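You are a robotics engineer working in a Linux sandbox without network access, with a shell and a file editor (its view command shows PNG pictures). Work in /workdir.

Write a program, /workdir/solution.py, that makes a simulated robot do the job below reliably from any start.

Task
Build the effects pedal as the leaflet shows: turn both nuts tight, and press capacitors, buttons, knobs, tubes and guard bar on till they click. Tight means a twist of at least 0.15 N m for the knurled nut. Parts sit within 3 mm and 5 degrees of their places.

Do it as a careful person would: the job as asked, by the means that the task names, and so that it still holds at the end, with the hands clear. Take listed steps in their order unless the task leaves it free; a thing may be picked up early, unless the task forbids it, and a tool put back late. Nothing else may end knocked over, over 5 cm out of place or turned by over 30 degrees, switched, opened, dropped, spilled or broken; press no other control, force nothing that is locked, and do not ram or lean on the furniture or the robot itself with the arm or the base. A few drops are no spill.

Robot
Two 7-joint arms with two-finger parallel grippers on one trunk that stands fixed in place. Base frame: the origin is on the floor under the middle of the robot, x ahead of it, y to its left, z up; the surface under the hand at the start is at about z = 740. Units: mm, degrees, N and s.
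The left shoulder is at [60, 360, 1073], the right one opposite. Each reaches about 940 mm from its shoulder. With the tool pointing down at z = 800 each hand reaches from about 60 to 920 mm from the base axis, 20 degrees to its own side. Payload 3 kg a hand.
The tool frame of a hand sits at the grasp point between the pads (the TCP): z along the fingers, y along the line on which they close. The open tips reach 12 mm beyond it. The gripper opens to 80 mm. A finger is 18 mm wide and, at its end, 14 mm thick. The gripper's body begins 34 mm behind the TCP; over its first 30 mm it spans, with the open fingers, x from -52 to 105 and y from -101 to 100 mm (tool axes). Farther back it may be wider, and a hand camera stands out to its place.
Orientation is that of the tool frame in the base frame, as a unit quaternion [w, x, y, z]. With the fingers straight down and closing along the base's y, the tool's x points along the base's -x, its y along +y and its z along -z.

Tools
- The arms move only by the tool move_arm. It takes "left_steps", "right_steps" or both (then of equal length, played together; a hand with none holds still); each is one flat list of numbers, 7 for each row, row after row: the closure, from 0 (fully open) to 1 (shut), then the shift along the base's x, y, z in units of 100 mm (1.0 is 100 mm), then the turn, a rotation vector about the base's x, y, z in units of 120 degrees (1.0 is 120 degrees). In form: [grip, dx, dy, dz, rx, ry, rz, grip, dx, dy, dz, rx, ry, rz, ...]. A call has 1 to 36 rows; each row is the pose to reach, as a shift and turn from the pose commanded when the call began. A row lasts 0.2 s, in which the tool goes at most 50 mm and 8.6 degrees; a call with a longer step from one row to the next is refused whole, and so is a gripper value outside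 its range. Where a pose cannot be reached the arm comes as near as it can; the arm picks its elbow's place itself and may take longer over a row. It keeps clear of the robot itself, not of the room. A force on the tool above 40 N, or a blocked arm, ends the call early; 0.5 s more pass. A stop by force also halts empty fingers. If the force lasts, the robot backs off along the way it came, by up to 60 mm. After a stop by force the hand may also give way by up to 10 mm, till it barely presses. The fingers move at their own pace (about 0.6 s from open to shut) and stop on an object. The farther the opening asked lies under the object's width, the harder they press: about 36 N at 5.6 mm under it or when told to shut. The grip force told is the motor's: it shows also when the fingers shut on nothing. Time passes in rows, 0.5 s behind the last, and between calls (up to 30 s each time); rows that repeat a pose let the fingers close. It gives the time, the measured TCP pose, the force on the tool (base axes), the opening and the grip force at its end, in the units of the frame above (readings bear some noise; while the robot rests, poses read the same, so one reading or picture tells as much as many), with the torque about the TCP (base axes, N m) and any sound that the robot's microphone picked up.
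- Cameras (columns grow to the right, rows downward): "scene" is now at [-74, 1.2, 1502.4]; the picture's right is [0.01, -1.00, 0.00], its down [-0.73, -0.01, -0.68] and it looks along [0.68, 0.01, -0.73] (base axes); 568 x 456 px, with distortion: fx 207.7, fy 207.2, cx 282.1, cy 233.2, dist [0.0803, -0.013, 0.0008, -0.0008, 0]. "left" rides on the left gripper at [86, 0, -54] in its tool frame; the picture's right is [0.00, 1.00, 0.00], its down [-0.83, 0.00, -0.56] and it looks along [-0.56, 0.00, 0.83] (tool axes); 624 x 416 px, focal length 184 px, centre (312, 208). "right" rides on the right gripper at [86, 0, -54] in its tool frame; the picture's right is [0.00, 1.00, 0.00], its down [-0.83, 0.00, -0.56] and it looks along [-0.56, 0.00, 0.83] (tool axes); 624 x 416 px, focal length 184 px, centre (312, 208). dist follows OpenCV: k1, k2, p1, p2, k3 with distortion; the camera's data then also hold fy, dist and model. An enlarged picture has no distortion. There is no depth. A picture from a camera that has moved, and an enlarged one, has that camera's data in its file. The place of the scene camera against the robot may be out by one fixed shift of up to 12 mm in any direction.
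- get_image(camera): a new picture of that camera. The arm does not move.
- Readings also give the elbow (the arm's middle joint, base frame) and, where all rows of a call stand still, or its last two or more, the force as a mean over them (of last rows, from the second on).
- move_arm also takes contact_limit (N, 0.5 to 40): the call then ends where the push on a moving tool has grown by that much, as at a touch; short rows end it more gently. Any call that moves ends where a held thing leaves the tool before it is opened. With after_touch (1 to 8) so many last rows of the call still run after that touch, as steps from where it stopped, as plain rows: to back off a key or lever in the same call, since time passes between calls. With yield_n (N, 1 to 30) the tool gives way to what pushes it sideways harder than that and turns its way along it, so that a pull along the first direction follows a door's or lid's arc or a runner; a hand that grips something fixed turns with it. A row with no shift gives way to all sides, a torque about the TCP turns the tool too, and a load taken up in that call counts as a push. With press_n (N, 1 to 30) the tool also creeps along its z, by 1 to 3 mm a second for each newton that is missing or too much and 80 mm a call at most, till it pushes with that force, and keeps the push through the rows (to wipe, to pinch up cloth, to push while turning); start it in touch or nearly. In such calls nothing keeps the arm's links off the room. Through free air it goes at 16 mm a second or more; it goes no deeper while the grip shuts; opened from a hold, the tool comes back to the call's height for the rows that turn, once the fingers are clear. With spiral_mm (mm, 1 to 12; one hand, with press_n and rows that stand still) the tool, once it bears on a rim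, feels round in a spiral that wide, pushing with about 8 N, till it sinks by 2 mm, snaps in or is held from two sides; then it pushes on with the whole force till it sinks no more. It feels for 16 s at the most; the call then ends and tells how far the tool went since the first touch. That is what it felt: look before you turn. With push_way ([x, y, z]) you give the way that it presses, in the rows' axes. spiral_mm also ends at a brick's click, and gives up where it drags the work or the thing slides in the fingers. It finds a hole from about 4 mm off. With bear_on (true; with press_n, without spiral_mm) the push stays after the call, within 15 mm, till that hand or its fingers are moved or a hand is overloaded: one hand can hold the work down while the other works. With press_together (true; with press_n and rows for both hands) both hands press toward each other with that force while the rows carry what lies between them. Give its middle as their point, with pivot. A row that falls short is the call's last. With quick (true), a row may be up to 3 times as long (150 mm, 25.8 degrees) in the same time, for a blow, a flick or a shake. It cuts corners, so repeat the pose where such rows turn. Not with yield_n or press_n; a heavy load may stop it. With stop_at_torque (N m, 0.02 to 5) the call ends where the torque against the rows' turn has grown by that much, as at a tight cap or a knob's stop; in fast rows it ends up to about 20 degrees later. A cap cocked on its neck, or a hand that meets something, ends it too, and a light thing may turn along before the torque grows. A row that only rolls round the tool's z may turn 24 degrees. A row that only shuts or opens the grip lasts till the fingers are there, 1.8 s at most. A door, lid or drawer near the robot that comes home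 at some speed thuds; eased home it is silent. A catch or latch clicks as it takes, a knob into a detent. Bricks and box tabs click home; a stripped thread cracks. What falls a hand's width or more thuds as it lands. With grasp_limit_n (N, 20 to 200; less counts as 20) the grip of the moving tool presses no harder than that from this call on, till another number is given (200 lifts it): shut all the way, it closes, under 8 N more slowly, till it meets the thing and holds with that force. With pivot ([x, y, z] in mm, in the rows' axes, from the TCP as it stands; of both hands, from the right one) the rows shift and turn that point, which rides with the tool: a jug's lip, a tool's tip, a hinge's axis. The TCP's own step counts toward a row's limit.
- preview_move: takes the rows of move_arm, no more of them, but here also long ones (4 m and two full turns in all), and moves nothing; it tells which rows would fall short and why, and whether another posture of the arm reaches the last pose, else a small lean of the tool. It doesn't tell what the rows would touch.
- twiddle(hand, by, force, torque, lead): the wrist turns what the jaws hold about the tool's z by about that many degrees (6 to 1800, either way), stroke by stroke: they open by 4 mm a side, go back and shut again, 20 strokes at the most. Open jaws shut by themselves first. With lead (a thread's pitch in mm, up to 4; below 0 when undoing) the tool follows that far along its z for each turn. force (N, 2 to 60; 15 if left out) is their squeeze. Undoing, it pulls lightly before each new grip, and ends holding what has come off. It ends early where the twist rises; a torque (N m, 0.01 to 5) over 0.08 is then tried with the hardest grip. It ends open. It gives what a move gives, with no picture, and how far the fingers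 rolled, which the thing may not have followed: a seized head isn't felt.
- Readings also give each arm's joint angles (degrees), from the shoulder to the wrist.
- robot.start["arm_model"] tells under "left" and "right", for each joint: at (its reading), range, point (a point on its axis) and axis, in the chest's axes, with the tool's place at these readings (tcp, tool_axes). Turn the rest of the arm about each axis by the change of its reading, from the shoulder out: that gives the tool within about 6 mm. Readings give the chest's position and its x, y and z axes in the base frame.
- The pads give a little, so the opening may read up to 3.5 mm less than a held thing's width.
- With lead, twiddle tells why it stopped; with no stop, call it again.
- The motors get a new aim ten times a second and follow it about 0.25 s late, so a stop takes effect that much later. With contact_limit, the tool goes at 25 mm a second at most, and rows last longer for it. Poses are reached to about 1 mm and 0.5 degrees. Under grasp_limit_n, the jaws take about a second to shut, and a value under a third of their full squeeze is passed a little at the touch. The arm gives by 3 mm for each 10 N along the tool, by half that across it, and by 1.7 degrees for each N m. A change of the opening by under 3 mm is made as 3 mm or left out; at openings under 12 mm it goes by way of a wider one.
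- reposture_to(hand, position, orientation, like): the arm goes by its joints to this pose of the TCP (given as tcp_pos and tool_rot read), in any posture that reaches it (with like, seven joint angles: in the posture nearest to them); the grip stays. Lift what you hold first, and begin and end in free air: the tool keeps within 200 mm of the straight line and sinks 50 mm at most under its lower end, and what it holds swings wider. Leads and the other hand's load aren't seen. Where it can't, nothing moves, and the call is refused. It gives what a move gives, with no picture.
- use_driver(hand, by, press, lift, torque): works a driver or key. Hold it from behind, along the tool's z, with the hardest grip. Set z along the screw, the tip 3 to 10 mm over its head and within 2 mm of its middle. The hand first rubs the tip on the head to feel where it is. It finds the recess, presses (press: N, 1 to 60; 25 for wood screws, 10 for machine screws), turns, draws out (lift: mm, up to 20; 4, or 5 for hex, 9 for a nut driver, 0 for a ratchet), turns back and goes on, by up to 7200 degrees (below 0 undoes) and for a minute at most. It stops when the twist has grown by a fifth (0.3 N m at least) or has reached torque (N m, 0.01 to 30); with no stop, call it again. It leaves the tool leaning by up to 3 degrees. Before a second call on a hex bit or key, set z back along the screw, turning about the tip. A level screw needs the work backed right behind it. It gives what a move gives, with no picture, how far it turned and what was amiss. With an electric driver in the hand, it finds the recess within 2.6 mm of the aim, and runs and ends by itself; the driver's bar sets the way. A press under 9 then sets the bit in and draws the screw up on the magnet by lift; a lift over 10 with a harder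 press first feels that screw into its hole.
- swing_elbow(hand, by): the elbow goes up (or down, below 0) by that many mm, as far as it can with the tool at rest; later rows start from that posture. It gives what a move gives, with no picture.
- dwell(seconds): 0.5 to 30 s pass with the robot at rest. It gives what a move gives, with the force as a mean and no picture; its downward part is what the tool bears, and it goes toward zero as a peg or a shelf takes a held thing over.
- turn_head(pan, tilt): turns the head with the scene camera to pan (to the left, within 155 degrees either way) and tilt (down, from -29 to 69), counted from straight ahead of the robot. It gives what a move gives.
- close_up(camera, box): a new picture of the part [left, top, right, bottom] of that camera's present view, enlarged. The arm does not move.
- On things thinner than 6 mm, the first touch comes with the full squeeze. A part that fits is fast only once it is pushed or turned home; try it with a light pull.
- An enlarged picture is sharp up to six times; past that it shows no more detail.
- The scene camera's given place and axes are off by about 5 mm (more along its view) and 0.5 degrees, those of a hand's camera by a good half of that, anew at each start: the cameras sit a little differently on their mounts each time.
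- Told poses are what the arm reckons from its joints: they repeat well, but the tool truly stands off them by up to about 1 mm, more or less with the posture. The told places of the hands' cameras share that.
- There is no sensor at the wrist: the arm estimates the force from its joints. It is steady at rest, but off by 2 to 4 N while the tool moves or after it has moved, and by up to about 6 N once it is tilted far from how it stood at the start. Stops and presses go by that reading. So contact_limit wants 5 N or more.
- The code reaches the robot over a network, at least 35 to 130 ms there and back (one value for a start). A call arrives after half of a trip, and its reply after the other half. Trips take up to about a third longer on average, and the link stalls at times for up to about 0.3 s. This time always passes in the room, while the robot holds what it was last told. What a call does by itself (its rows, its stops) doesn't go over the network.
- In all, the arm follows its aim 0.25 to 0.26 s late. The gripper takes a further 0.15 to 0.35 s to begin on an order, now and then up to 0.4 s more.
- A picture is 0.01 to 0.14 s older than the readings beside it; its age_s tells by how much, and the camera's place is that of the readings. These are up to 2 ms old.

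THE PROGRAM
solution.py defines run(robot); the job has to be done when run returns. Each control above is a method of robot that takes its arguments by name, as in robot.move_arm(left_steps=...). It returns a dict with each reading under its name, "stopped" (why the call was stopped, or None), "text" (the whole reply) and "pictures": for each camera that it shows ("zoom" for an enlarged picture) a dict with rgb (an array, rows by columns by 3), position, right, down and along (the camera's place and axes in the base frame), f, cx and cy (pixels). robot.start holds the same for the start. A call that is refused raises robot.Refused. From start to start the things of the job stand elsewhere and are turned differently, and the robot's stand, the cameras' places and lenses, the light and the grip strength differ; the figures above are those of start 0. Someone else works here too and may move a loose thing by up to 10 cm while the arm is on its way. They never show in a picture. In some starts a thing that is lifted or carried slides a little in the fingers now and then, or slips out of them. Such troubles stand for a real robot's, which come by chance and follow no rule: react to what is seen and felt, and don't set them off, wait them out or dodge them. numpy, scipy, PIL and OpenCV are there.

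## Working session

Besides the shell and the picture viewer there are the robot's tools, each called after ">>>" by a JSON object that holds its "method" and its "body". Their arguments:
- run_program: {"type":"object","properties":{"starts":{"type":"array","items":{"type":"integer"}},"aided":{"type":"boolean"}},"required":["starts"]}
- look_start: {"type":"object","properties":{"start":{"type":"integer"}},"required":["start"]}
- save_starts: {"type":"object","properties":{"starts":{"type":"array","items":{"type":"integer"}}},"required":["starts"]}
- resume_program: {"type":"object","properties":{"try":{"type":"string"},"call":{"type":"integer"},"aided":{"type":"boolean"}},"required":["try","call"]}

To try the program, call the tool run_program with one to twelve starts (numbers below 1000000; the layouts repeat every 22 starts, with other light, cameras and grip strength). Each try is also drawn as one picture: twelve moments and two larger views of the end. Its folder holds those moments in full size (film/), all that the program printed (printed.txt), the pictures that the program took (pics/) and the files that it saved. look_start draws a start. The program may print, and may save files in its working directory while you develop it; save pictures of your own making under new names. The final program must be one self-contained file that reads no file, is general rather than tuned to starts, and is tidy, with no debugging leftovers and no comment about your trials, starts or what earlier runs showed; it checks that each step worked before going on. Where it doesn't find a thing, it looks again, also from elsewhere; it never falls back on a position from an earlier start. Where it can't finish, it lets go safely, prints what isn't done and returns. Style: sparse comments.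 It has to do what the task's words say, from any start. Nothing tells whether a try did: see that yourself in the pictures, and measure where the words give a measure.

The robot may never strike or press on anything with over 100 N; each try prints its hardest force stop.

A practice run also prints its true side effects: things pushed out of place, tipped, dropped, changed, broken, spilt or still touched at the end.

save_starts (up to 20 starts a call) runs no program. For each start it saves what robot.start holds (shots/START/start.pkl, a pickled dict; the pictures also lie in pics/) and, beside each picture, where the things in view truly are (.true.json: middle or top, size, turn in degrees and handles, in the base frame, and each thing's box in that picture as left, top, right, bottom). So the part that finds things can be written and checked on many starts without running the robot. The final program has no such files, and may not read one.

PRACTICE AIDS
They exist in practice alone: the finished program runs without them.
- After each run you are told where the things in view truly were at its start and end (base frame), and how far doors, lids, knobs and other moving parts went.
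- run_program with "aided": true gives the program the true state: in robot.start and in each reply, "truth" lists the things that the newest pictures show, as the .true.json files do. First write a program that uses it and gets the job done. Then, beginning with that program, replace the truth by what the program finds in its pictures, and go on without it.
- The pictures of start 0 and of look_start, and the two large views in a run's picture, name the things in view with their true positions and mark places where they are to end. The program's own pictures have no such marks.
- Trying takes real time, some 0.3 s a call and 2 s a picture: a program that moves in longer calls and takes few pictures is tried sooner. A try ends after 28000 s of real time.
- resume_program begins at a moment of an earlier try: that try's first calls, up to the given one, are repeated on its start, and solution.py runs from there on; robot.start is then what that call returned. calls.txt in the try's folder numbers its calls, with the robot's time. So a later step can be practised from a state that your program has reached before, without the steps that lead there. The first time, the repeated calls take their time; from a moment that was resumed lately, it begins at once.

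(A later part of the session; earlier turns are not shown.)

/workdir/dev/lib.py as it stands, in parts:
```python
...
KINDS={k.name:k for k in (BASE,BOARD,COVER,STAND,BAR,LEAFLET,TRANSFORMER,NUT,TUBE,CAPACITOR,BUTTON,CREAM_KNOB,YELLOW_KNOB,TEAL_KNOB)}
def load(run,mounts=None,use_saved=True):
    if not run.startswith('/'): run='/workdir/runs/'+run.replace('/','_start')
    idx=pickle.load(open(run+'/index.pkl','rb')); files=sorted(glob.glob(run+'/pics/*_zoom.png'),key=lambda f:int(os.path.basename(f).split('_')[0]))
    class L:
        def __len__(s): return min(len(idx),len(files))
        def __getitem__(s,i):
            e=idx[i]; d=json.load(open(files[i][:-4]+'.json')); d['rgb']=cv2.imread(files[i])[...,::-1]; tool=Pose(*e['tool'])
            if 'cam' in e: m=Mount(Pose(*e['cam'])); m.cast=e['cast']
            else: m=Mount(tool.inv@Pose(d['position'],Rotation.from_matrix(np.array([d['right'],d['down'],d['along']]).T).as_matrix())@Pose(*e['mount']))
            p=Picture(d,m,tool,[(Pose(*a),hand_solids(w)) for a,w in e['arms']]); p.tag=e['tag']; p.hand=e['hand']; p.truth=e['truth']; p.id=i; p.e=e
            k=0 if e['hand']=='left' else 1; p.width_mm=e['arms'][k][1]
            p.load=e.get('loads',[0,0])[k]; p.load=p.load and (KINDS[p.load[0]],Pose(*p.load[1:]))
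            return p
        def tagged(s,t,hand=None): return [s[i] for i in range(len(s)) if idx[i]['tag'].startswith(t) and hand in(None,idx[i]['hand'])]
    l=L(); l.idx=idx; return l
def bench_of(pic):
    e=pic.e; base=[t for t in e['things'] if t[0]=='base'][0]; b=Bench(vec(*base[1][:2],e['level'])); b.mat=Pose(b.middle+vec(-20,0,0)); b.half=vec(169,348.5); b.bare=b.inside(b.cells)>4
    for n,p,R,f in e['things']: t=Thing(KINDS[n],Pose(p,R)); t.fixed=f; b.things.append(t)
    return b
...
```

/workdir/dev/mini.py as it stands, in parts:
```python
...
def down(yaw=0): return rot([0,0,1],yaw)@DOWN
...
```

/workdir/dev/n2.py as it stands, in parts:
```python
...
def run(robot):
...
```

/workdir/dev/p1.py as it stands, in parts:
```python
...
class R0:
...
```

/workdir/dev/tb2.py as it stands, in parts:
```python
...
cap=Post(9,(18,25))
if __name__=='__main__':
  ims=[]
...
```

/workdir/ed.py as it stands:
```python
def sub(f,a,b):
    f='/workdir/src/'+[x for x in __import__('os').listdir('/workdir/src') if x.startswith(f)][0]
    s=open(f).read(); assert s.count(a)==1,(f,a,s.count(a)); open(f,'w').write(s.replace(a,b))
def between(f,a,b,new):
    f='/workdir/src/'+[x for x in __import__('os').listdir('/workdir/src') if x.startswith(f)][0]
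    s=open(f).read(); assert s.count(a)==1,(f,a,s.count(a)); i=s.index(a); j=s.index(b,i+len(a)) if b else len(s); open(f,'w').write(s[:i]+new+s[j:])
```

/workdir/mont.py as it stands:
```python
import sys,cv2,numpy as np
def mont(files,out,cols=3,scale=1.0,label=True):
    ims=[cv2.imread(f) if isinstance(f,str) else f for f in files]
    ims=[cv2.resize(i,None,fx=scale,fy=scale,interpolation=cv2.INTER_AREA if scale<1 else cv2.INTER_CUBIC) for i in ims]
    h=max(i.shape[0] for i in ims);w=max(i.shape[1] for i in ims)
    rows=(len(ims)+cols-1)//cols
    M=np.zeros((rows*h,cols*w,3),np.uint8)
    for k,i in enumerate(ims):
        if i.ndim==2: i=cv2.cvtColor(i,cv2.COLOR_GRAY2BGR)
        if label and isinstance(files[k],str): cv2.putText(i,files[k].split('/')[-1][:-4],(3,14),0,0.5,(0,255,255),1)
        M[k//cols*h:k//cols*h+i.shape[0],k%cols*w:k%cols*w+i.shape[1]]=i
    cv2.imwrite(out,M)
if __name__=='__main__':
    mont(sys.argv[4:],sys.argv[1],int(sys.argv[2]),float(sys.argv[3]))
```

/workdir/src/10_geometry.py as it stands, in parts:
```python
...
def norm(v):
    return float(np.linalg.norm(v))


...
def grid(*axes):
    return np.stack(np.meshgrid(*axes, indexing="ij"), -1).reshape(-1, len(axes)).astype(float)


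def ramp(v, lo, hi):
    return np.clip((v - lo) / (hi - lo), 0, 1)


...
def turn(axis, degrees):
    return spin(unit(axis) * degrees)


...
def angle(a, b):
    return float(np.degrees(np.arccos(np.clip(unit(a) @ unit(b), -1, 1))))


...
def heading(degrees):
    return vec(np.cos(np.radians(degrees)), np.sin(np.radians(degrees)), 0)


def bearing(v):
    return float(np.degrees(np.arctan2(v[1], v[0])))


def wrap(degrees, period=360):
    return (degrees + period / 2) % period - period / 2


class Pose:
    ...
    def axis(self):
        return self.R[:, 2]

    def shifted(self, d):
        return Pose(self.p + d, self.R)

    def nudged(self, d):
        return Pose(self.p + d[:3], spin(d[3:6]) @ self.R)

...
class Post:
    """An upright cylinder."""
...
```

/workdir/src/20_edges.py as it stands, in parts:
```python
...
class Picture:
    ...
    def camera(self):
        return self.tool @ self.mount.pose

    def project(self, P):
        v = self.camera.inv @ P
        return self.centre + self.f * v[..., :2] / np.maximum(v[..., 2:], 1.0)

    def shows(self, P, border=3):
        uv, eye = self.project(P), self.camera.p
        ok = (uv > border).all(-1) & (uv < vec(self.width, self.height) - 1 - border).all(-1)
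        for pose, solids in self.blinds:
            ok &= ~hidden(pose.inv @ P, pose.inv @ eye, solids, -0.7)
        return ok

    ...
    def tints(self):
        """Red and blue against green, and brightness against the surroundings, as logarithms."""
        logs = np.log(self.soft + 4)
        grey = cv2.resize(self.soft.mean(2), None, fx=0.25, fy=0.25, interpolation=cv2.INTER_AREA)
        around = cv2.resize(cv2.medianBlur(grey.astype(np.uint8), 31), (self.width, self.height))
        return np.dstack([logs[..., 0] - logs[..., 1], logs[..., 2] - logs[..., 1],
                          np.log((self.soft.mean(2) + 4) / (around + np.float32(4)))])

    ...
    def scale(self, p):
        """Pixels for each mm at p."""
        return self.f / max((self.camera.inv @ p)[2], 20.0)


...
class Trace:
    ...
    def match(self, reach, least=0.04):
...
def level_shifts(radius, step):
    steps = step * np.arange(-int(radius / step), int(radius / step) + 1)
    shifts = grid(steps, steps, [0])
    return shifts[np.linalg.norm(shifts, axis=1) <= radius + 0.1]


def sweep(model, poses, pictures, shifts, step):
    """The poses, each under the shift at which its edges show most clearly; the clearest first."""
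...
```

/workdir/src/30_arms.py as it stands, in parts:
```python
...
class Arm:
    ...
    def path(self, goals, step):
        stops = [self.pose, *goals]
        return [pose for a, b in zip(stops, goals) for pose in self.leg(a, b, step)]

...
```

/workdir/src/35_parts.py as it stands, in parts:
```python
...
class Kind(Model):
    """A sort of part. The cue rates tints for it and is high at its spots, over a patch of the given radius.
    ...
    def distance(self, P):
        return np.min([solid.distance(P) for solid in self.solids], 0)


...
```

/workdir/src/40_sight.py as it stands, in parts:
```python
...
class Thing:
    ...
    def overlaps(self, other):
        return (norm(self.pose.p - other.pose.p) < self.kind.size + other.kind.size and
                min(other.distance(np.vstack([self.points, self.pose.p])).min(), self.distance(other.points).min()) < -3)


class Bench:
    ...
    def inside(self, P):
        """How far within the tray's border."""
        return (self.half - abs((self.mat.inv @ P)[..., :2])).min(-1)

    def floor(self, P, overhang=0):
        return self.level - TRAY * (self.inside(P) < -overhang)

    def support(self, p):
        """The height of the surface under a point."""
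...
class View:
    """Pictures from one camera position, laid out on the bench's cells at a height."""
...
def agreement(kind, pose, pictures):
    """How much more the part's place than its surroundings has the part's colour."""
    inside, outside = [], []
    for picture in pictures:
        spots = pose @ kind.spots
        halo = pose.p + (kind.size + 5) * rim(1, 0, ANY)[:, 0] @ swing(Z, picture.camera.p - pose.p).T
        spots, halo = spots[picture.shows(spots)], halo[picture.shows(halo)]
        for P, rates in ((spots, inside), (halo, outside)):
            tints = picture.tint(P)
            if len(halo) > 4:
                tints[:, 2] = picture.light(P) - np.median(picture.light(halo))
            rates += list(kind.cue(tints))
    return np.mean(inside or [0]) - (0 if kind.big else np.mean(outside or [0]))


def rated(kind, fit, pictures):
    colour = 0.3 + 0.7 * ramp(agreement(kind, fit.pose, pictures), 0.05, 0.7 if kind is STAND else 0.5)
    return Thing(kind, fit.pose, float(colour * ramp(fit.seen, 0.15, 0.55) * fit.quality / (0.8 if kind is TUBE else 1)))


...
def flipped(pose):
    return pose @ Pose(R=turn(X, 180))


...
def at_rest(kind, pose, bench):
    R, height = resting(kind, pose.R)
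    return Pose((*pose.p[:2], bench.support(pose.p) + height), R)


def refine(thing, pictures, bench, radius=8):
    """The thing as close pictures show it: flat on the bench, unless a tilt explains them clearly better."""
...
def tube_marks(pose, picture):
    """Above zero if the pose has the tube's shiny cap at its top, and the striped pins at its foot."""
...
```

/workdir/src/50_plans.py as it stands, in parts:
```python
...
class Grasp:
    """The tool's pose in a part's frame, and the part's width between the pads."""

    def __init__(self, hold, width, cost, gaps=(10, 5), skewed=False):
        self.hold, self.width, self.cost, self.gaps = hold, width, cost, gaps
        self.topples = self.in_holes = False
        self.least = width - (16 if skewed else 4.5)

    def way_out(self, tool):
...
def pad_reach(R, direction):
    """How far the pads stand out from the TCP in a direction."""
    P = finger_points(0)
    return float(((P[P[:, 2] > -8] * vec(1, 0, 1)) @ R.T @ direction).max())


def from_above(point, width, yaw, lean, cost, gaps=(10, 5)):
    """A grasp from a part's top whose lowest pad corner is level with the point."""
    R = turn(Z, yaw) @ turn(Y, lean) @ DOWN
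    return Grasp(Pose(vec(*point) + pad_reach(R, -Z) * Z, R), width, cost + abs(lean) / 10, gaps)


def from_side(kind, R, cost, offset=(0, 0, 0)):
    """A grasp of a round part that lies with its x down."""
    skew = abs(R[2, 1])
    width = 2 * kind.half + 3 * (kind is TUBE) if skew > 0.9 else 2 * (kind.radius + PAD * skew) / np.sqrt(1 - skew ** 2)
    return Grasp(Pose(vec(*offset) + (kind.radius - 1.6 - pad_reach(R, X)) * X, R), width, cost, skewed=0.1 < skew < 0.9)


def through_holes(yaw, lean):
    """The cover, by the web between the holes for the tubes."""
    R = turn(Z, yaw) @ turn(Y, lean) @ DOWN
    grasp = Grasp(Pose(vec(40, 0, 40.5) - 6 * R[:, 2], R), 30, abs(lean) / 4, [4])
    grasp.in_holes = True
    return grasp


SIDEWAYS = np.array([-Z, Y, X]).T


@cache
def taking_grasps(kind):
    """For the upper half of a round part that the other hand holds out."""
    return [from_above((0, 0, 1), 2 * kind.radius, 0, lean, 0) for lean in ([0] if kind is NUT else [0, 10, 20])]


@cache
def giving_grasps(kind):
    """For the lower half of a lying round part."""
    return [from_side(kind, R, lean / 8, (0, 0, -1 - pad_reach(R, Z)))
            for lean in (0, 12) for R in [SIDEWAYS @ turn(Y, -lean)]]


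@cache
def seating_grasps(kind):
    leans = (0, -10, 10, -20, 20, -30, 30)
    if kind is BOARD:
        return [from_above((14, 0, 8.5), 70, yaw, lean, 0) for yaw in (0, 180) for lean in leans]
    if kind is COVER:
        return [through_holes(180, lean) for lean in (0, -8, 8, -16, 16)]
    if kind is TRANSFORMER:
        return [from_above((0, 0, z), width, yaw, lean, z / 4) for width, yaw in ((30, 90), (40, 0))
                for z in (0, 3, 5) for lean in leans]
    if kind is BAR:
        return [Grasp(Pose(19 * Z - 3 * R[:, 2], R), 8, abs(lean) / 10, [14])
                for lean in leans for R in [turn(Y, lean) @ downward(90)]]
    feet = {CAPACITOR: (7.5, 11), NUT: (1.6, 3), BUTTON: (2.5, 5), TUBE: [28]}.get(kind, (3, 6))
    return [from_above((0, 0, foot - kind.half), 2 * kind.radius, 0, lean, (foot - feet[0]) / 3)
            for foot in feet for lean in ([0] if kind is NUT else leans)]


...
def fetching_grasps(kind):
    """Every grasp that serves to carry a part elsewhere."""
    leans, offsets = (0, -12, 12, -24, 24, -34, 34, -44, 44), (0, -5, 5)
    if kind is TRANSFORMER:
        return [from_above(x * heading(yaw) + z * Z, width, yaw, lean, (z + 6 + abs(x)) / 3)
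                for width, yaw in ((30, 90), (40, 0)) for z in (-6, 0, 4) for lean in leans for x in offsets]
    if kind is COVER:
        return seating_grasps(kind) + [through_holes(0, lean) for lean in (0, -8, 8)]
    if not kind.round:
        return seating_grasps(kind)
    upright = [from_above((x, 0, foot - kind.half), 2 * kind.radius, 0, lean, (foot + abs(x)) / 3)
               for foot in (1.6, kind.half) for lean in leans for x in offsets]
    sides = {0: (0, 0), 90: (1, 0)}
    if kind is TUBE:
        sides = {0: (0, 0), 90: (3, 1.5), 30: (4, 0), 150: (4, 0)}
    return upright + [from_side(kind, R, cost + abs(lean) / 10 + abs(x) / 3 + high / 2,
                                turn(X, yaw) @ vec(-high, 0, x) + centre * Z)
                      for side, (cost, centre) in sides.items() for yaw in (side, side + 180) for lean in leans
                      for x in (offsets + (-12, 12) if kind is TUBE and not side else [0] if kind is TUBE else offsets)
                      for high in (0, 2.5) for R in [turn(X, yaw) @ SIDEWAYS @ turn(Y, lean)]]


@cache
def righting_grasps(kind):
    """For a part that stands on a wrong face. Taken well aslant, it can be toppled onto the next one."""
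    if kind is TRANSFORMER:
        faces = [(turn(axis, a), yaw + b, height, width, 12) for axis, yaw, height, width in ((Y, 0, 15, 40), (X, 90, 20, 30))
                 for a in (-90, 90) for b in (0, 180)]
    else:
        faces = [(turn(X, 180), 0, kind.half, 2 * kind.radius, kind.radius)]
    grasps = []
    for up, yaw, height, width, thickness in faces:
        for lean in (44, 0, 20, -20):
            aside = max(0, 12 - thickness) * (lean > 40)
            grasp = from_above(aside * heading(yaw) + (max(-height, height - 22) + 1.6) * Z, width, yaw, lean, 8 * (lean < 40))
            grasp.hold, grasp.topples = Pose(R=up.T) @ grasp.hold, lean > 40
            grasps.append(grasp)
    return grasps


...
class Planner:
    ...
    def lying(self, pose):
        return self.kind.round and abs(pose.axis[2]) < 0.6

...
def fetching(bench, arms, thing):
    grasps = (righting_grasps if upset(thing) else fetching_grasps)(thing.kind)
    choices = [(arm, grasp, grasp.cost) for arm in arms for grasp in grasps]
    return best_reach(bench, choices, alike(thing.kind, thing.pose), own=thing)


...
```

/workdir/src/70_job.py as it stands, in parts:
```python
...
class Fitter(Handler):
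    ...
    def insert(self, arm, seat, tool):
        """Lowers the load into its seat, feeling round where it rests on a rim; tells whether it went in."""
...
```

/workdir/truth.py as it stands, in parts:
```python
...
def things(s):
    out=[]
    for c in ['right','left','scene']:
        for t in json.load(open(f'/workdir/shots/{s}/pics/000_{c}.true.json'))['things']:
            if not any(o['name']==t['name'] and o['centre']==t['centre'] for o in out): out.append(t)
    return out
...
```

```bash
cd /workdir; cat > /tmp/e2.py <<'E'
import sys; sys.path.insert(0,'/workdir')
from ed import *
between('40','class View:','def agreement','''class View:
    """Pictures from one camera position, laid out on the bench's cells at a height over the mat or over a thing's deck."""

    def __init__(self, pictures, bench, height=10, on=None):
        self.pictures, self.bench, self.eye = pictures, bench, pictures[0].camera.p
        self.ground = (on.pose @ on.kind.deck.hi)[2] if on else bench.level
        self.P = P = bench.cells + (self.ground - bench.level + height) * Z
        self.tints, self.source = np.zeros(P.shape, np.float32), np.full(P.shape[:2], -1)
        best = np.zeros(P.shape[:2])
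        if on:
            best[(abs((bench.of(BASE)[0].pose.inv @ P)[..., :2]) > BASE.deck.hi[:2] + 10).any(-1)] = np.inf
        for k, picture in enumerate(pictures):
            uv = picture.project(P)
            merit = np.minimum(np.minimum(uv, vec(picture.width, picture.height) - uv).min(-1), 60) * picture.f
            take = merit > best
            take[take] = picture.shows(P[take])
            self.tints[take], self.source[take], best[take] = picture.tint(P[take]), k, merit[take]
        self.free = (self.source >= 0).astype(np.uint8)

    def slid(self, P, z):
        """The points, moved along their lines of sight to a level."""
        return self.eye + (P - self.eye) * (z - self.eye[2]) / np.minimum(P[..., 2:] - self.eye[2], -40)

    def blank(self, thing):
        for P in (thing.pose @ solid.points for solid in thing.kind.solids):
            if self.ground == self.bench.level or P[:, 2].max() > self.ground + 1:
                cells = (self.slid(P, self.P[0, 0, 2]) - self.P[0, 0]) / CELL
                hull = cv2.convexHull(np.round(cells[:, 1::-1]).astype(np.int32))
                cv2.fillConvexPoly(self.free, hull, 0)
                cv2.polylines(self.free, [hull], True, 0, 3)

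    def peaks(self, cue, radius, count):
        """The cells around which a patch of the cue stands out most."""
        cue = (cue * self.free).astype(np.float32)
        narrow, wide = (cv2.GaussianBlur(cue, (0, 0), k * radius / CELL) for k in (0.7, 1.6))
        response, found = (narrow - 0.8 * wide) * (self.source >= 0), []
        while len(found) < count and response.max() > 0.035:
            found.append(np.unravel_index(response.argmax(), response.shape))
            cv2.circle(response, (int(found[-1][1]), int(found[-1][0])), int(1.8 * radius / CELL), 0, -1)
        return found

    def sightings(self, kind, count):
        cue = kind.cue(self.tints)
        if kind is STAND:
            cue = cue * (self.bench.inside(self.P) > 14)
        height = {COVER: 30, TRANSFORMER: 20}.get(kind, 10)
        radius = {BAR: 66, TUBE: 16}.get(kind, 30 if kind.patch > 30 else 10)
        found = []
        for cell in self.peaks(cue, kind.patch, count):
            point = self.slid(self.P[cell], self.ground + self.bench.floor(self.P[cell]) - self.bench.level + height)
            around = point + 0.6 * kind.size * grid((-1, 0, 1), (-1, 0, 1), [0])
            shown = [p for p in self.pictures if p.shows(around).any()] if kind.big else []
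            found.append(locate(kind, point, shown or [self.pictures[self.source[cell]]], self.bench, radius))
        return found


''')
between('40','def rated(','def flipped','''def rated(kind, fit, pictures):
    tint = ramp(agreement(kind, fit.pose, pictures), 0.05, 0.7 if kind is STAND else 0.5)
    least = 0.8 if kind is TUBE and pictures[0].scale(fit.pose.p) > 3.5 else 0.3
    edges = ramp(fit.seen, 0.15, 0.55) * fit.quality / (0.8 if kind is TUBE else 1)
    return Thing(kind, fit.pose, float((least + (1 - least) * tint) * edges))


def best(things):
    return max(things, key=lambda thing: thing.score)


def tilts(pose, degrees):
    return [pose.nudged(np.r_[0, 0, 0, degrees * heading(a)]) for a in range(0, 360, 60)]


def locate(kind, point, pictures, bench, radius):
    """The thing that best explains the pictures, lying at rest within the radius of the point."""
    step = 5 if kind.patch > 30 else 3 if kind is BAR else 2
    poses = [Pose((*point[:2], bench.support(point) + height), R) for R, height in kind.rests]
    if kind is STAND:
        poses = [pose.shifted(58 * s * pose.R[:, 1]) for pose in poses for s in SIDES]
    poses = sweep(kind, poses, pictures, level_shifts(radius, step), step)
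    upright = [pose for pose in poses[3:] if kind.round and pose.axis[2] > 0.9]
    spread = (6, 6, 4, 5, 5, 5) if kind in (BOARD, BAR) else (6, 6, 1, 1, 1, 5) if kind.big else (4, 4, 1.5, 8, 8, 8)
    reaches = (6, 4, 3, 2, 1.2) if step > 2 else (2.5, 1.5, 1)
    return best(rated(kind, Fit(kind, pose, pictures, spread, reaches), pictures) for pose in poses[:3] + upright)


''')
between('40','def refine(','def tube_marks','''def refine(thing, pictures, bench, radius=8):
    """The thing as close pictures show it: flat on the bench, unless a tilt explains them clearly better."""
    kind = thing.kind

    def fitted(pose, spread, reaches=(2.5, 1.5, 0.9, 0.6)):
        pose = Fit(kind, pose, pictures, spread, reaches).pose
        if kind is TUBE and abs(pose.axis[2]) < 0.6 and sum(tube_marks(pose, picture) for picture in pictures) < 0:
            pose = flipped(pose)
        seen = rated(kind, Fit(kind, pose, pictures, spread, (0.8, 0.6)), pictures)
        seen.score += 0.1 * (thing.inspected and angle(seen.pose.axis, thing.pose.axis) < 10)
        return seen

    free, resting = (5, 5, 5, 15, 15, 15), (4, 4, 0.4, 1, 1, 8)
    starts = sweep(kind, [thing.pose], pictures, level_shifts(radius, 2), 2)
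    if not kind.big:
        starts.append(locate(kind, thing.pose.p, pictures, bench, radius).pose)
    loose = best(fitted(pose, free) for pose in starts)
    if kind is BOARD:
        return loose
    flat = best(fitted(at_rest(kind, pose, bench), resting) for pose in starts + [loose.pose])
    others = [t for t in bench.things if t.kind is not kind or norm(t.pose.p - thing.pose.p) > 5]
    propped = abs(bench.inside(flat.pose.p)) < kind.size or any(t.distance(flat.points).min() < 1 for t in others)
    if not kind.big and (propped or flat.score < 0.6):
        loose = best([loose] + [fitted(pose, free, (3, 2, 1.3, 0.9)) for pose in tilts(loose.pose, 22)])
    tilted = norm(loose.pose.gap(at_rest(kind, loose.pose, bench))[3:]) > 6
    return loose if loose.score > flat.score + (0.04 if propped and tilted else 0.2) else flat


''')
between('40','def take_stock',None,'''def stood(stand):
    """The bar's pose in its stand."""
    return stand.pose.shifted(43 * Z)


def take_stock(bench, views, wanted):
    """Adds the things that the views show to the bench, up to the wanted number of each kind."""
    def admit(found):
        for thing in sorted(found, key=lambda t: -t.score):
            mistaken = any(kind is thing.kind and norm(p - thing.pose.p) < 8 for kind, p in bench.mistakes)
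            solid = [t for t in bench.things if t.kind.cue and (t.kind, thing.kind) != (STAND, BAR)]
            if (thing.score > 0.4 and len(bench.of(thing.kind)) < wanted[thing.kind] and not mistaken
                    and not any(thing.overlaps(t) for t in solid)):
                for new in [thing] + [Thing(BAR, stood(thing))] * (thing.kind is STAND):
                    bench.things.append(new)
                    for view in views:
                        view.blank(new)

    def seek(kind):
        lacking = wanted[kind] - len(bench.of(kind))
        if lacking <= 0:
            return []
        found = [thing for view in views for thing in view.sightings(kind, 2 if kind.patch > 30 else lacking + 3)]
        if kind is BAR:
            found += [rated(BAR, Fit(BAR, stood(stand), view.pictures, (1, 1, 1, 1, 1, 1)), view.pictures)
                      for stand in bench.of(STAND) for view in views]
        return found

    for view in views:
        for thing in bench.things:
            view.blank(thing)
    for kind in wanted:
        if kind.size > 25 and not kind.round and kind is not BAR:
            admit(seek(kind))
    admit([thing for kind in wanted if kind.round and kind not in (NUT, CREAM_KNOB) for thing in seek(kind)])
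    admit([thing for kind in wanted if kind in (NUT, CREAM_KNOB) for thing in seek(kind)])
    if BAR in wanted:
        admit(seek(BAR))
''')
E
python /tmp/e2.py; cat > dev/b2.py <<'E'
from lib import *
import time
def true_bar(p):
    t=[t for t in p.truth if 'bar' in t['name']]; return t and (t[0]['centre'],t[0]['tilt'],t[0]['yaw'])
def full_bench(run,pic):
    b=bench_of(pic); d=pickle.load(open('/workdir/runs/'+run.replace('/','_start')+'/bench.pkl','rb'))
    b.mat=Pose(*d['mat']); b.half=d['half']; b.bare=np.unpackbits(d['bare'])[:b.bare.size].reshape(b.bare.shape)>0
    for n,p,R,s in d['things']:
        if n=='holder':
            so=Post(s['r'],s['z']) if 'r' in s else Box(*zip(s['lo'],s['hi']))
            b.things.append(Thing(Kind('holder',[so],None,None,[],0,30,[]),Pose(p,R)))
    return b
if __name__=='__main__':
  L=load('012/1')
  for lo in (172,176,180,184,188,192,196):
    pics=[L[i] for i in range(lo,lo+4)]
    print(lo,[tuple(p.camera.p.round()) for p in pics][::3])
E
cd dev; python b2.py; grep -n -E "stock|pedal \[" ../runs/012_start1/log.txt | tail -12 | cut -c1-100
```

```text
172 [(np.float64(455.0), np.float64(-130.0), np.float64(1112.0)), (np.float64(610.0), np.float64(272.0), np.float64(1059.0))]
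176 [(np.float64(610.0), np.float64(272.0), np.float64(1059.0)), (np.float64(610.0), np.float64(-191.0), np.float64(1062.0))]
180 [(np.float64(610.0), np.float64(-191.0), np.float64(1062.0)), (np.float64(375.0), np.float64(131.0), np.float64(1089.0))]
184 [(np.float64(375.0), np.float64(131.0), np.float64(1089.0)), (np.float64(375.0), np.float64(-49.0), np.float64(1092.0))]
188 [(np.float64(375.0), np.float64(-49.0), np.float64(1092.0)), (np.float64(572.0), np.float64(436.0), np.float64(1079.0))]
192 [(np.float64(572.0), np.float64(436.0), np.float64(1079.0)), (np.float64(571.0), np.float64(-356.0), np.float64(1082.0))]
196 [(np.float64(571.0), np.float64(-356.0), np.float64(1082.0)), (np.float64(577.0), np.float64(-81.0), np.float64(951.0))]
920:stock tube 0.93 [510.  80. 759.]
925:stock tube 0.93 [510.  80. 759.]
928:pedal [364] 0.65 1.0 [ 0.2  0.7 -0.4 -0.   0.1  0.2] z -0.5
933:stock tube 0.94 [510.  80. 759.]
938:stock tube 0.94 [510.  80. 759.]
943:stock tube 0.94 [510.  80. 759.]
948:stock tube 0.94 [510.  80. 759.]
951:pedal [397] 0.53 1.0 [-0.2  0.3  0.2  0.   0.   0.3] z -0.3
956:stock tube 0.93 [510.  79. 759.]
961:stock tube 0.93 [510.  79. 759.]
966:stock tube 0.93 [510.  79. 759.]
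971:stock tube 0.93 [510.  79. 759.]
```

```bash
cd /workdir/dev; cat > b3.py <<'E'
from b2 import *
def groups(L,lo,hi):
    out=[]
    for i in range(lo,hi):
        p=L[i]
        if out and norm(out[-1][-1].camera.p-p.camera.p)<1: out[-1].append(p)
        else: out.append([p])
    return [g for g in out if len(g)>=4]
if __name__=='__main__':
  for run,lo,hi in (('012/1',165,199),('012/12',2,16),('012/16',2,16),('012/0',2,16)):
    L=load(run); ref=L[hi+4]
    for g in groups(L,lo,hi):
        g=g[-4:]; b=full_bench(run,ref); b.things=[t for t in b.things if t.kind is not BAR]
        t0=time.time(); v=View(g,b)
        for t in b.things: v.blank(t)
        f=v.sightings(BAR,4); st=[rated(BAR,Fit(BAR,stood(s),g,(1,)*6),g) for s in b.of(STAND)]
        print(run,g[0].id,'t',round(time.time()-t0),[(round(t.score,2),list(t.pose.p.round().astype(int)),round(angle(t.pose.axis,Z))) for t in f],'stand',round(st[0].score,2),true_bar(g[0]) or true_bar(g[-1]))
E
python b3.py | sed 's/np.int64//g'
```

```text
012/1 167 t 10 [(0.37, [(315), (170), (745)], 90), (0.69, [(361), (131), (740)], 92), (0.66, [(322), (169), (743)], 89), (0.19, [(633), (93), (753)], 91)] stand 0.0 ([660.0, -192.0, 759.0], 104, -86.0)
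012/1 171 t 12 [(0.54, [(313), (-111), (744)], 90), (0.69, [(655), (-191), (749)], 98), (0.67, [(655), (-192), (749)], 99), (0.69, [(655), (-191), (750)], 99)] stand 0.08 ([660.0, -192.0, 759.0], 104, -86.0)
012/1 175 t 15 [(0.25, [(625), (-80), (753)], 85), (0.69, [(650), (-191), (754)], 88), (0.35, [(588), (-34), (753)], 91), (0.27, [(683), (-186), (753)], 93)] stand 0.06 ([660.0, -192.0, 759.0], 104, -86.0)
012/1 179 t 26 [(0.73, [(654), (-194), (751)], 91), (0.72, [(654), (-194), (751)], 91), (0.73, [(654), (-194), (751)], 91), (0.17, [(770), (273), (753)], 90)] stand 0.22 ([660.0, -192.0, 759.0], 104, -86.0)
012/1 183 t 19 [(0.59, [(588), (104), (753)], 91), (0.21, [(672), (-13), (753)], 88), (0.3, [(726), (54), (753)], 89), (0.59, [(588), (104), (753)], 91)] stand 0.0 ([660.0, -192.0, 759.0], 104, -86.0)
012/1 187 t 23 [(0.68, [(653), (-191), (750)], 98), (0.72, [(655), (-193), (750)], 94), (0.66, [(654), (-191), (750)], 100), (0.78, [(361), (189), (744)], 87)] stand 0.23 ([660.0, -192.0, 759.0], 104, -86.0)
012/1 191 t 10 [(0.61, [(322), (-165), (743)], 87), (0.79, [(315), (-267), (745)], 90), (0.4, [(362), (397), (743)], 91), (0.22, [(819), (511), (743)], 91)] stand 0.0 ([660.0, -192.0, 759.0], 104, -86.0)
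012/1 195 t 12 [(0.75, [(364), (-221), (744)], 92), (0.3, [(348), (159), (744)], 93), (0.78, [(364), (-117), (744)], 89), (0.37, [(342), (167), (744)], 90)] stand 0.08 ([660.0, -192.0, 759.0], 104, -86.0)
012/12 7 t 17 [(0.24, [(630), (213), (756)], 88), (0.19, [(631), (219), (753)], 90), (0.24, [(796), (170), (752)], 90), (0.28, [(790), (170), (755)], 90)] stand 0.0 ([840.0, -240.0, 783.0], 0, -90.0)
012/12 12 t 11 [(0.6, [(864), (-241), (754)], 92), (0.6, [(865), (-240), (753)], 92), (0.6, [(865), (-240), (753)], 92), (0.52, [(869), (-241), (756)], 92)] stand 0.6 ([840.0, -240.0, 783.0], 0, -90.0)
012/16 7 t 13 [(0.18, [(870), (-12), (755)], 89), (0.15, [(804), (275), (753)], 88), (0.19, [(682), (272), (754)], 96), (0.29, [(735), (96), (754)], 93)] stand 0.0 ([790.0, -190.0, 783.0], 0, -90.0)
012/16 12 t 10 [(0.15, [(835), (-28), (753)], 89), (0.42, [(810), (-197), (752)], 91), (0.43, [(810), (-197), (751)], 91), (0.43, [(812), (-189), (748)], 90)] stand 0.76 ([790.0, -190.0, 783.0], 0, -90.0)
012/0 7 t 13 [(0.38, [(550), (210), (752)], 84), (0.41, [(547), (204), (753)], 85), (0.35, [(697), (120), (753)], 90), (0.33, [(697), (120), (753)], 90)] stand 0.0 ([740.0, -290.0, 783.0], 0, -90.0)
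012/0 12 t 11 [(0.55, [(769), (-288), (752)], 93), (0.43, [(758), (-296), (750)], 88), (0.59, [(767), (-288), (754)], 91), (0.55, [(769), (-297), (754)], 94)] stand 0.73 ([740.0, -290.0, 783.0], 0, -90.0)
```

```bash
cd /workdir; cat > /tmp/e3.py <<'E'
import sys; sys.path.insert(0,'/workdir')
from ed import *
sub('40','''        spots, halo = spots[picture.shows(spots)], halo[picture.shows(halo)]
''','''        if kind is BAR:
            halo = pose @ np.vstack([kind.spots * vec(1, 1 + 0.2 * s, 1) + 12 * s * Z for s in SIDES])
        spots, halo = spots[picture.shows(spots)], halo[picture.shows(halo)]
''')
sub('40','''(0 if kind.big else np.mean(outside or [0]))''','''{True: 2 * (kind is BAR), False: 1}[kind.big] * np.mean(outside or [0])''')
E
python /tmp/e3.py; cd dev; python b3.py | sed 's/np.int64//g' | cut -c1-200
```

```text
012/1 167 t 10 [(0.37, [(315), (170), (745)], 90), (0.21, [(361), (131), (740)], 92), (0.22, [(322), (169), (743)], 89), (0.13, [(633), (93), (753)], 91)] stand 0.0 ([660.0, -192.0, 759.0], 104, -86.0
012/1 171 t 11 [(0.54, [(313), (-111), (744)], 90), (0.69, [(655), (-191), (749)], 98), (0.67, [(655), (-192), (749)], 99), (0.69, [(655), (-191), (750)], 99)] stand 0.04 ([660.0, -192.0, 759.0], 104,
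012/1 175 t 16 [(0.13, [(624), (-78), (754)], 86), (0.42, [(650), (-191), (754)], 88), (0.21, [(588), (-34), (753)], 91), (0.18, [(732), (-197), (754)], 90)] stand 0.05 ([660.0, -192.0, 759.0], 104, -
012/1 179 t 27 [(0.73, [(654), (-194), (751)], 91), (0.72, [(654), (-194), (751)], 91), (0.73, [(654), (-194), (751)], 91), (0.1, [(770), (273), (753)], 90)] stand 0.1 ([660.0, -192.0, 759.0], 104, -8
012/1 183 t 19 [(0.23, [(588), (104), (753)], 91), (0.15, [(672), (-13), (753)], 88), (0.17, [(726), (54), (753)], 89), (0.23, [(588), (104), (753)], 91)] stand 0.0 ([660.0, -192.0, 759.0], 104, -86.0
012/1 187 t 22 [(0.57, [(656), (-194), (747)], 88), (0.66, [(655), (-193), (750)], 94), (0.45, [(652), (-194), (752)], 91), (0.24, [(361), (144), (745)], 91)] stand 0.15 ([660.0, -192.0, 759.0], 104, 
012/1 191 t 10 [(0.21, [(322), (-165), (743)], 87), (0.24, [(315), (-217), (744)], 86), (0.12, [(362), (397), (743)], 91), (0.17, [(858), (485), (744)], 91)] stand 0.0 ([660.0, -192.0, 759.0], 104, -8
012/1 195 t 13 [(0.23, [(364), (-221), (744)], 92), (0.21, [(348), (154), (744)], 88), (0.23, [(364), (-117), (744)], 89), (0.21, [(349), (163), (742)], 98)] stand 0.05 ([660.0, -192.0, 759.0], 104, -
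012/12 7 t 17 [(0.17, [(630), (219), (753)], 88), (0.17, [(631), (219), (753)], 90), (0.13, [(796), (170), (752)], 90), (0.14, [(790), (170), (755)], 90)] stand 0.0 ([840.0, -240.0, 783.0], 0, -90.0)
012/12 12 t 11 [(0.31, [(864), (-241), (754)], 92), (0.3, [(865), (-240), (753)], 92), (0.3, [(865), (-240), (753)], 92), (0.22, [(869), (-241), (756)], 92)] stand 0.19 ([840.0, -240.0, 783.0], 0, -90
012/16 7 t 14 [(0.09, [(870), (-12), (755)], 89), (0.15, [(804), (275), (753)], 88), (0.12, [(683), (277), (753)], 87), (0.09, [(735), (96), (754)], 93)] stand 0.0 ([790.0, -190.0, 783.0], 0, -90.0)
012/16 12 t 10 [(0.11, [(835), (-28), (753)], 89), (0.17, [(825), (-198), (752)], 88), (0.16, [(813), (-190), (747)], 91), (0.15, [(812), (-190), (749)], 93)] stand 0.23 ([790.0, -190.0, 783.0], 0, -9
012/0 7 t 15 [(0.18, [(550), (210), (752)], 84), (0.19, [(550), (210), (752)], 84), (0.17, [(697), (120), (753)], 90), (0.17, [(697), (120), (753)], 90)] stand 0.0 ([740.0, -290.0, 783.0], 0, -90.0)
012/0 12 t 11 [(0.27, [(769), (-288), (752)], 93), (0.26, [(821), (-252), (754)], 89), (0.2, [(767), (-288), (754)], 91), (0.21, [(769), (-297), (754)], 94)] stand 0.24 ([740.0, -290.0, 783.0], 0, -90
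```

```bash
cd /workdir; cat > /tmp/e4.py <<'E'
import sys; sys.path.insert(0,'/workdir')
from ed import *
sub('40','''        cue = kind.cue(self.tints)
        if kind is STAND:
            cue = cue * (self.bench.inside(self.P) > 14)
''','''        cue = kind.cue(self.tints) * (self.bench.inside(self.P) > {STAND: 14, BAR: -50}.get(kind, -np.inf))
''')
sub('40','''    return np.mean(inside or [0]) - {True: 2 * (kind is BAR), False: 1}[kind.big] * np.mean(outside or [0])''',
'''    return np.mean(inside or [0]) - (2 if kind is BAR else 0 if kind.big else 1) * np.mean(outside or [0])''')
sub('40','''            found += [rated(BAR, Fit(BAR, stood(stand), view.pictures, (1, 1, 1, 1, 1, 1)), view.pictures)
                      for stand in bench.of(STAND) for view in views]
''','''            found += [Thing(BAR, stood(stand)) for stand in bench.of(STAND) for view in views if holds_bar(stand, view.pictures)]
''')
sub('40','''def take_stock(''','''def holds_bar(stand, pictures):
    fit = Fit(BAR, stood(stand), pictures, (1, 1, 1, 1, 1, 1))
    return fit.quality > 0.5 and fit.seen > 0.5


def take_stock(''')
E
python /tmp/e4.py; cd dev; cat > b4.py <<'E'
from b3 import *
import re
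for run,lo,hi in [('012/1',165,199)]+[('012/%d'%s,2,16) for s in (0,1,5,9,10,12,13,14,16,17)]:
    L=load(run); ref=L[hi+4]; b=full_bench(run,ref); o=[]
    for g in groups(L,lo,hi):
        f=Fit(BAR,stood(b.of(STAND)[0]),g[-4:],(1,)*6)
        if f.seen>0.3: o.append((round(f.quality,2),round(f.seen,2)))
    for l in open('/workdir/runs/'+run.replace('/','_start')+'/log.txt'):
        m=re.match(r'see guard bar \[(\d+)',l)
        if m and lo==2:
            p=L[int(m[1])]; f=Fit(BAR,stood(bench_of(p).of(STAND)[0]),[p],(1,)*6); o.append(('close',round(f.quality,2),round(f.seen,2)))
    print(run,lo,o)
E
python b4.py
```

```text
012/1 165 [(0.14, 1.36), (0.17, 0.63), (0.34, 3.48), (0.49, 1.67), (0.17, 3.17)]
012/0 2 [(0.78, 1.36), ('close', 0.75, 1.0), ('close', 0.83, 0.77), ('close', 0.54, 1.0), ('close', 0.8, 0.76)]
012/1 2 [(0.76, 1.36), ('close', 0.7, 1.0), ('close', 0.78, 0.78)]
012/5 2 [(0.65, 1.35)]
012/9 2 [(0.79, 1.35)]
012/10 2 [(0.69, 1.33), ('close', 0.73, 1.0), ('close', 0.7, 0.8)]
012/12 2 [(0.64, 1.34), ('close', 0.54, 1.0), ('close', 0.79, 0.77)]
012/13 2 [(0.63, 1.34), ('close', 0.53, 1.0), ('close', 0.79, 0.76)]
012/14 2 [(0.61, 1.35)]
012/16 2 [(0.78, 1.35), ('close', 0.7, 1.0), ('close', 0.81, 0.76)]
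012/17 2 [(0.57, 1.34), ('close', 0.68, 1.0), ('close', 0.77, 0.76)]
```

```bash
cd /workdir; cat > /tmp/e5.py <<'E'
import sys; sys.path.insert(0,'/workdir')
from ed import *
sub('50','''    def __init__(self, hold, width, cost, gaps=(10, 5), skewed=False):
        self.hold, self.width, self.cost, self.gaps = hold, width, cost, gaps
        self.topples = self.in_holes = False
        self.least = width - (16 if skewed else 4.5)
''','''    def __init__(self, hold, width, cost, gaps=(10, 5)):
        self.hold, self.width, self.cost, self.gaps = hold, width, cost, gaps
        self.topples = self.in_holes = False
        self.least = width - 4.5
''')
between('50','def from_side','def through_holes','''def from_side(kind, R, cost, offset=(0, 0, 0)):
    """A grasp of a round part that lies with its x down. One that is askew may turn the part square."""
    along, length, diameter = abs(R[2, 1]), 2 * kind.half + 3 * (kind is TUBE), 2 * kind.radius
    across = np.sqrt(1 - min(along, 1) ** 2)
    width = (diameter + 2 * PAD * along) / across if kind is TUBE and along < 0.9 else length * along + diameter * across
    grasp = Grasp(Pose(vec(*offset) + (kind.radius - 1.6 - pad_reach(R, X)) * X, R), width, cost)
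    if min(along, across) > 0.1:
        grasp.least = min(length, diameter) - 4.5
    return grasp


def by_rods(places, leans):
    """Grasps of the bar as it lies with its x down, at places given as y, z and yaw."""
    return [Grasp(Pose(vec(depth - pad_reach(R, X), y, z), R), 8, abs(lean) / 8 + (7 - depth) / 2, (16, 8))
            for y, z, yaw in places for lean in leans for depth in (7, 4.5, 2.6)
            for R in [turn(X, yaw) @ SIDEWAYS @ turn(Y, lean)]]


''')
between('50','@cache\ndef taking_grasps','@cache\ndef seating_grasps','''@cache
def taking_grasps(kind):
    """For the top of a part that the other hand holds out."""
    if kind is BAR:
        return seating_grasps(kind)[:3]
    return [from_above((0, 0, 1), 2 * kind.radius, 0, lean, 0) for lean in ([0] if kind is NUT else [0, 10, 20])]


@cache
def giving_grasps(kind):
    """For the lower half of a lying part."""
    if kind is BAR:
        return by_rods([(58 * s, -8, 0) for s in SIDES], (0, -12, 12))
    return [from_side(kind, R, lean / 8, (0, 0, -1 - pad_reach(R, Z)))
            for lean in (0, 12) for R in [SIDEWAYS @ turn(Y, -lean)]]


''')
between('50','''    if not kind.round:
        return seating_grasps(kind)
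    upright''','@cache\ndef righting','''    if kind is BAR:
        places = [(58 * s, -8, yaw) for s in SIDES for yaw in (0, 180)] + list(grid((0, -32, 32), [19], (90, 270)))
        return by_rods(places, leans)
    if not kind.round:
        return seating_grasps(kind)
    upright = [from_above((x, 0, foot - kind.half), 2 * kind.radius, 0, lean, (foot + abs(x)) / 3)
               for foot in (1.6, kind.half) for lean in leans for x in offsets]
    if kind is TUBE:
        sides = [(0, 0, offsets + (-12, 12)), (90, 3, [0])] + [(a, 2 + abs(a) / 15, [0]) for a in (-45, -30, -15, 15, 30, 45)]
    else:
        sides = [(0, 0, offsets), (90, 1, offsets)] + [(a, 6 - abs(wrap(a - 45, 90)) / 10, [0]) for a in range(0, 180, 15) if a % 90]
    return upright + [from_side(kind, R, cost + abs(lean) / 10 + abs(x) / 3 + high / 2,
                                turn(X, yaw) @ vec(-high, 0, x) + 1.5 * (kind is TUBE) * Z)
                      for side, cost, xs in sides for yaw in (side, side + 180) for lean in leans
                      for x in xs for high in (0, 2.5) for R in [turn(X, yaw) @ SIDEWAYS @ turn(Y, lean)]]


''')
sub('50','return self.kind.round and abs(pose.axis[2]) < 0.6','return (self.kind.round or self.kind is BAR) and abs(pose.axis[2]) < 0.6')
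E
python /tmp/e5.py; cd dev; cat p1.py | head -40
```

```text
from lib import *
NAME={'circuit board':BOARD,'transformer':TRANSFORMER,'pedal cover':COVER,'blue capacitor':CAPACITOR,'knurled nut':NUT,'foot button':BUTTON,'cream knob':CREAM_KNOB,'yellow knob':YELLOW_KNOB,'teal knob':TEAL_KNOB,'amplifier tube':TUBE,'guard bar':STAND,'pedal base':BASE}
class R0:
    def __init__(s,n): s.start=pickle.load(open(f'/workdir/shots/{n}/start.pkl','rb'))
def world(s,rng):
    B=true_base(s); bench=Bench(B); bench.mat=Pose(B+vec(-20,0,0)); bench.half=vec(169,348.5); bench.bare=bench.inside(bench.cells)>4
    for t in true_things(s):
        if t['name'] not in NAME: continue
        k=NAME[t['name']]; c=np.array(t['centre']); R=turn(Z,t['yaw']+90)
        if k is STAND: bench.things+=[Thing(STAND,Pose(c-34*Z)),Thing(BAR,Pose(c-31*Z))]; continue
        if k in(BASE,BOARD,COVER): c=c-t['size'][2]/2*Z
        elif k.round and t['tilt']>60: R=turn(Z,t['yaw'])@turn(Y,90)
        elif t['tilt']>15: R=R@turn(R.T@Y,-t['tilt'])
        bench.things.append(Thing(k,Pose(c,R)))
    H=lambda so,p: Thing(Kind('holder',[so],None,None,[],0,25,[]),Pose(B+vec(*p,0)))
    bench.things+=[H(Post(14,(0,12)),p) for p in((-128,-277),(-64,-277))]+[H(Box((-18,18),(-4,4),(0,9)),p) for p in((-103,194),(-103,295))]+[Thing(LEAFLET,Pose(B+vec(200,0,-9)))]
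    return bench,B
if __name__=='__main__':
  for s in map(int,sys.argv[1:]):
    t0=time.time(); job=Job(R0(s)); job.bench,B=world(s,None); bench=job.bench; job.base=bench.of(BASE)[0]; out=[]
    for kind in dict.fromkeys(q.kind for q in job.seats):
        for th in job.loose(kind):
            pl=job.planner(kind); r=pl.pick(th,th.pose); txt=''
            if not r or r.cost>14:
                f=fetching(bench,job.arms,th); p=f and putting(bench,f.arm,f.grasp,th,lambda q:pl.pick(th,q))
                txt=f'F{f.arm.name[0]}{f.cost:.0f}' if f else 'NOFETCH'
                if p: th.pose=p.pose; r=pl.pick(th,th.pose)
            free=[q for q in job.seats if q.kind is kind and not q.thing]
            if r:
                se=pl.taking(job.rig.other(r.arm)) if pl.lying(th.pose) else pl.seating(r.arm,r.grasp)
                seat=min(free,key=lambda q:norm(job.place(q).p-se.pose.p)); txt+=f'{r.arm.name[0]}{"H" if se.arm is not r.arm else ""}{r.cost:.0f}'; ln=angle(se.tool.axis,-Z); txt+=f'^{ln:.0f}' if ln>3 else ''
            else: seat=free[0]; txt+='FAIL'
            th.pose=job.place(seat); seat.thing=th; th.fixed=True; out.append(kind.name[:3]+':'+txt)
    print(s,B[:2].astype(int),'%.0fs'%(time.time()-t0),*out,flush=True)
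```

```bash
cd /workdir/dev; sed -i 's/Thing(BAR,Pose(c-31\*Z))/Thing(BAR,Pose(c+9*Z))/' p1.py; python - <<'E'
s=open('lib.py').read()
s=s.replace("for n,p,R,f in e['things']: t=Thing(KINDS[n],Pose(p,R)); t.fixed=f; b.things.append(t)","for n,p,R,f in e['things']: t=Thing(KINDS[n],Pose(p,R)); t.pose=t.pose.shifted(40*Z*(n=='guard bar' and R[2,2]>.9 and not f and p[2]<e['level']+10)); t.fixed=f; b.things.append(t)")
open('lib.py','w').write(s)
E
cat > f1.py <<'E'
from b2 import *
import p1
job=Job(p1.R0(0))
for run,i,kind,near in (('012/10',46,CAPACITOR,(892,-90)),('012/13',141,TUBE,(867,12)),('012/0',426,TEAL_KNOB,(829,-319)),('012/1',142,TUBE,None)):
    L=load(run); p=L[i+1]; b=full_bench(run,p)
    ts=[t for t in b.of(kind) if not t.fixed]
    th=min(ts,key=lambda t:norm(t.pose.p[:2]-near) if near else b.of(BASE)[0].distance(t.points).min())
    t0=time.time(); r=fetching(b,job.arms,th)
    print(run,kind.name,th.pose.p,'axis',th.pose.axis,'base',b.of(BASE)[0].pose.p,'leaf',b.of(LEAFLET)[0].pose.p,bearing(b.of(LEAFLET)[0].pose.R[:,0]),'t',round(time.time()-t0,1))
    print('   ',r and (r.arm.name,round(r.cost,1),round(r.opening,1),round(r.grasp.width,1),'lean',round(angle(r.tool.axis,-Z)),'skew',round(90-angle(r.tool.R[:,1],th.pose.axis))), [(t['centre'],t['tilt'],t['yaw']) for t in p.truth or [] if kind.name in t['name'] and norm(np.array(t['centre'])-th.pose.p)<20])
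E
python f1.py
```

```text
012/10 capacitor [891.81 -89.73 756.  ] axis [ 0.52  0.85 -0.01] base [757.01  91.2  748.91] leaf [970.19  52.43 740.2 ] -11.201532995790698 t 1.0
    None [([892.0, -90.0, 756.0], 90, -31.0)]
012/13 tube [866.92  12.   759.84] axis [-0.71 -0.7  -0.01] base [754.76 -12.37 749.81] leaf [959.6    5.66 740.61] 1.9947463131123664 t 2.0
    None [([867.0, 12.0, 759.0], 92, -45.0)]
012/0 teal knob [ 829.22 -319.32  749.65] axis [ 0.99 -0.16  0.  ] base [667.74 -60.41 749.9 ] leaf [ 851.4  -113.49  740.45] -1.2835580552802914 t 2.9
    ('right', np.float64(11.1), np.float64(35.5), np.float64(25.5), 'lean', 12, 'skew', -45) [([829.0, -319.0, 749.0], 86, -103.0)]
012/1 tube [511.46  80.17 759.35] axis [-0.44  0.9  -0.02] base [595.67  41.44 749.15] leaf [819.73  89.85 740.23] -0.7907188388555064 t 18.3
    None [([511.0, 81.0, 759.0], 92, -154.0)]
```

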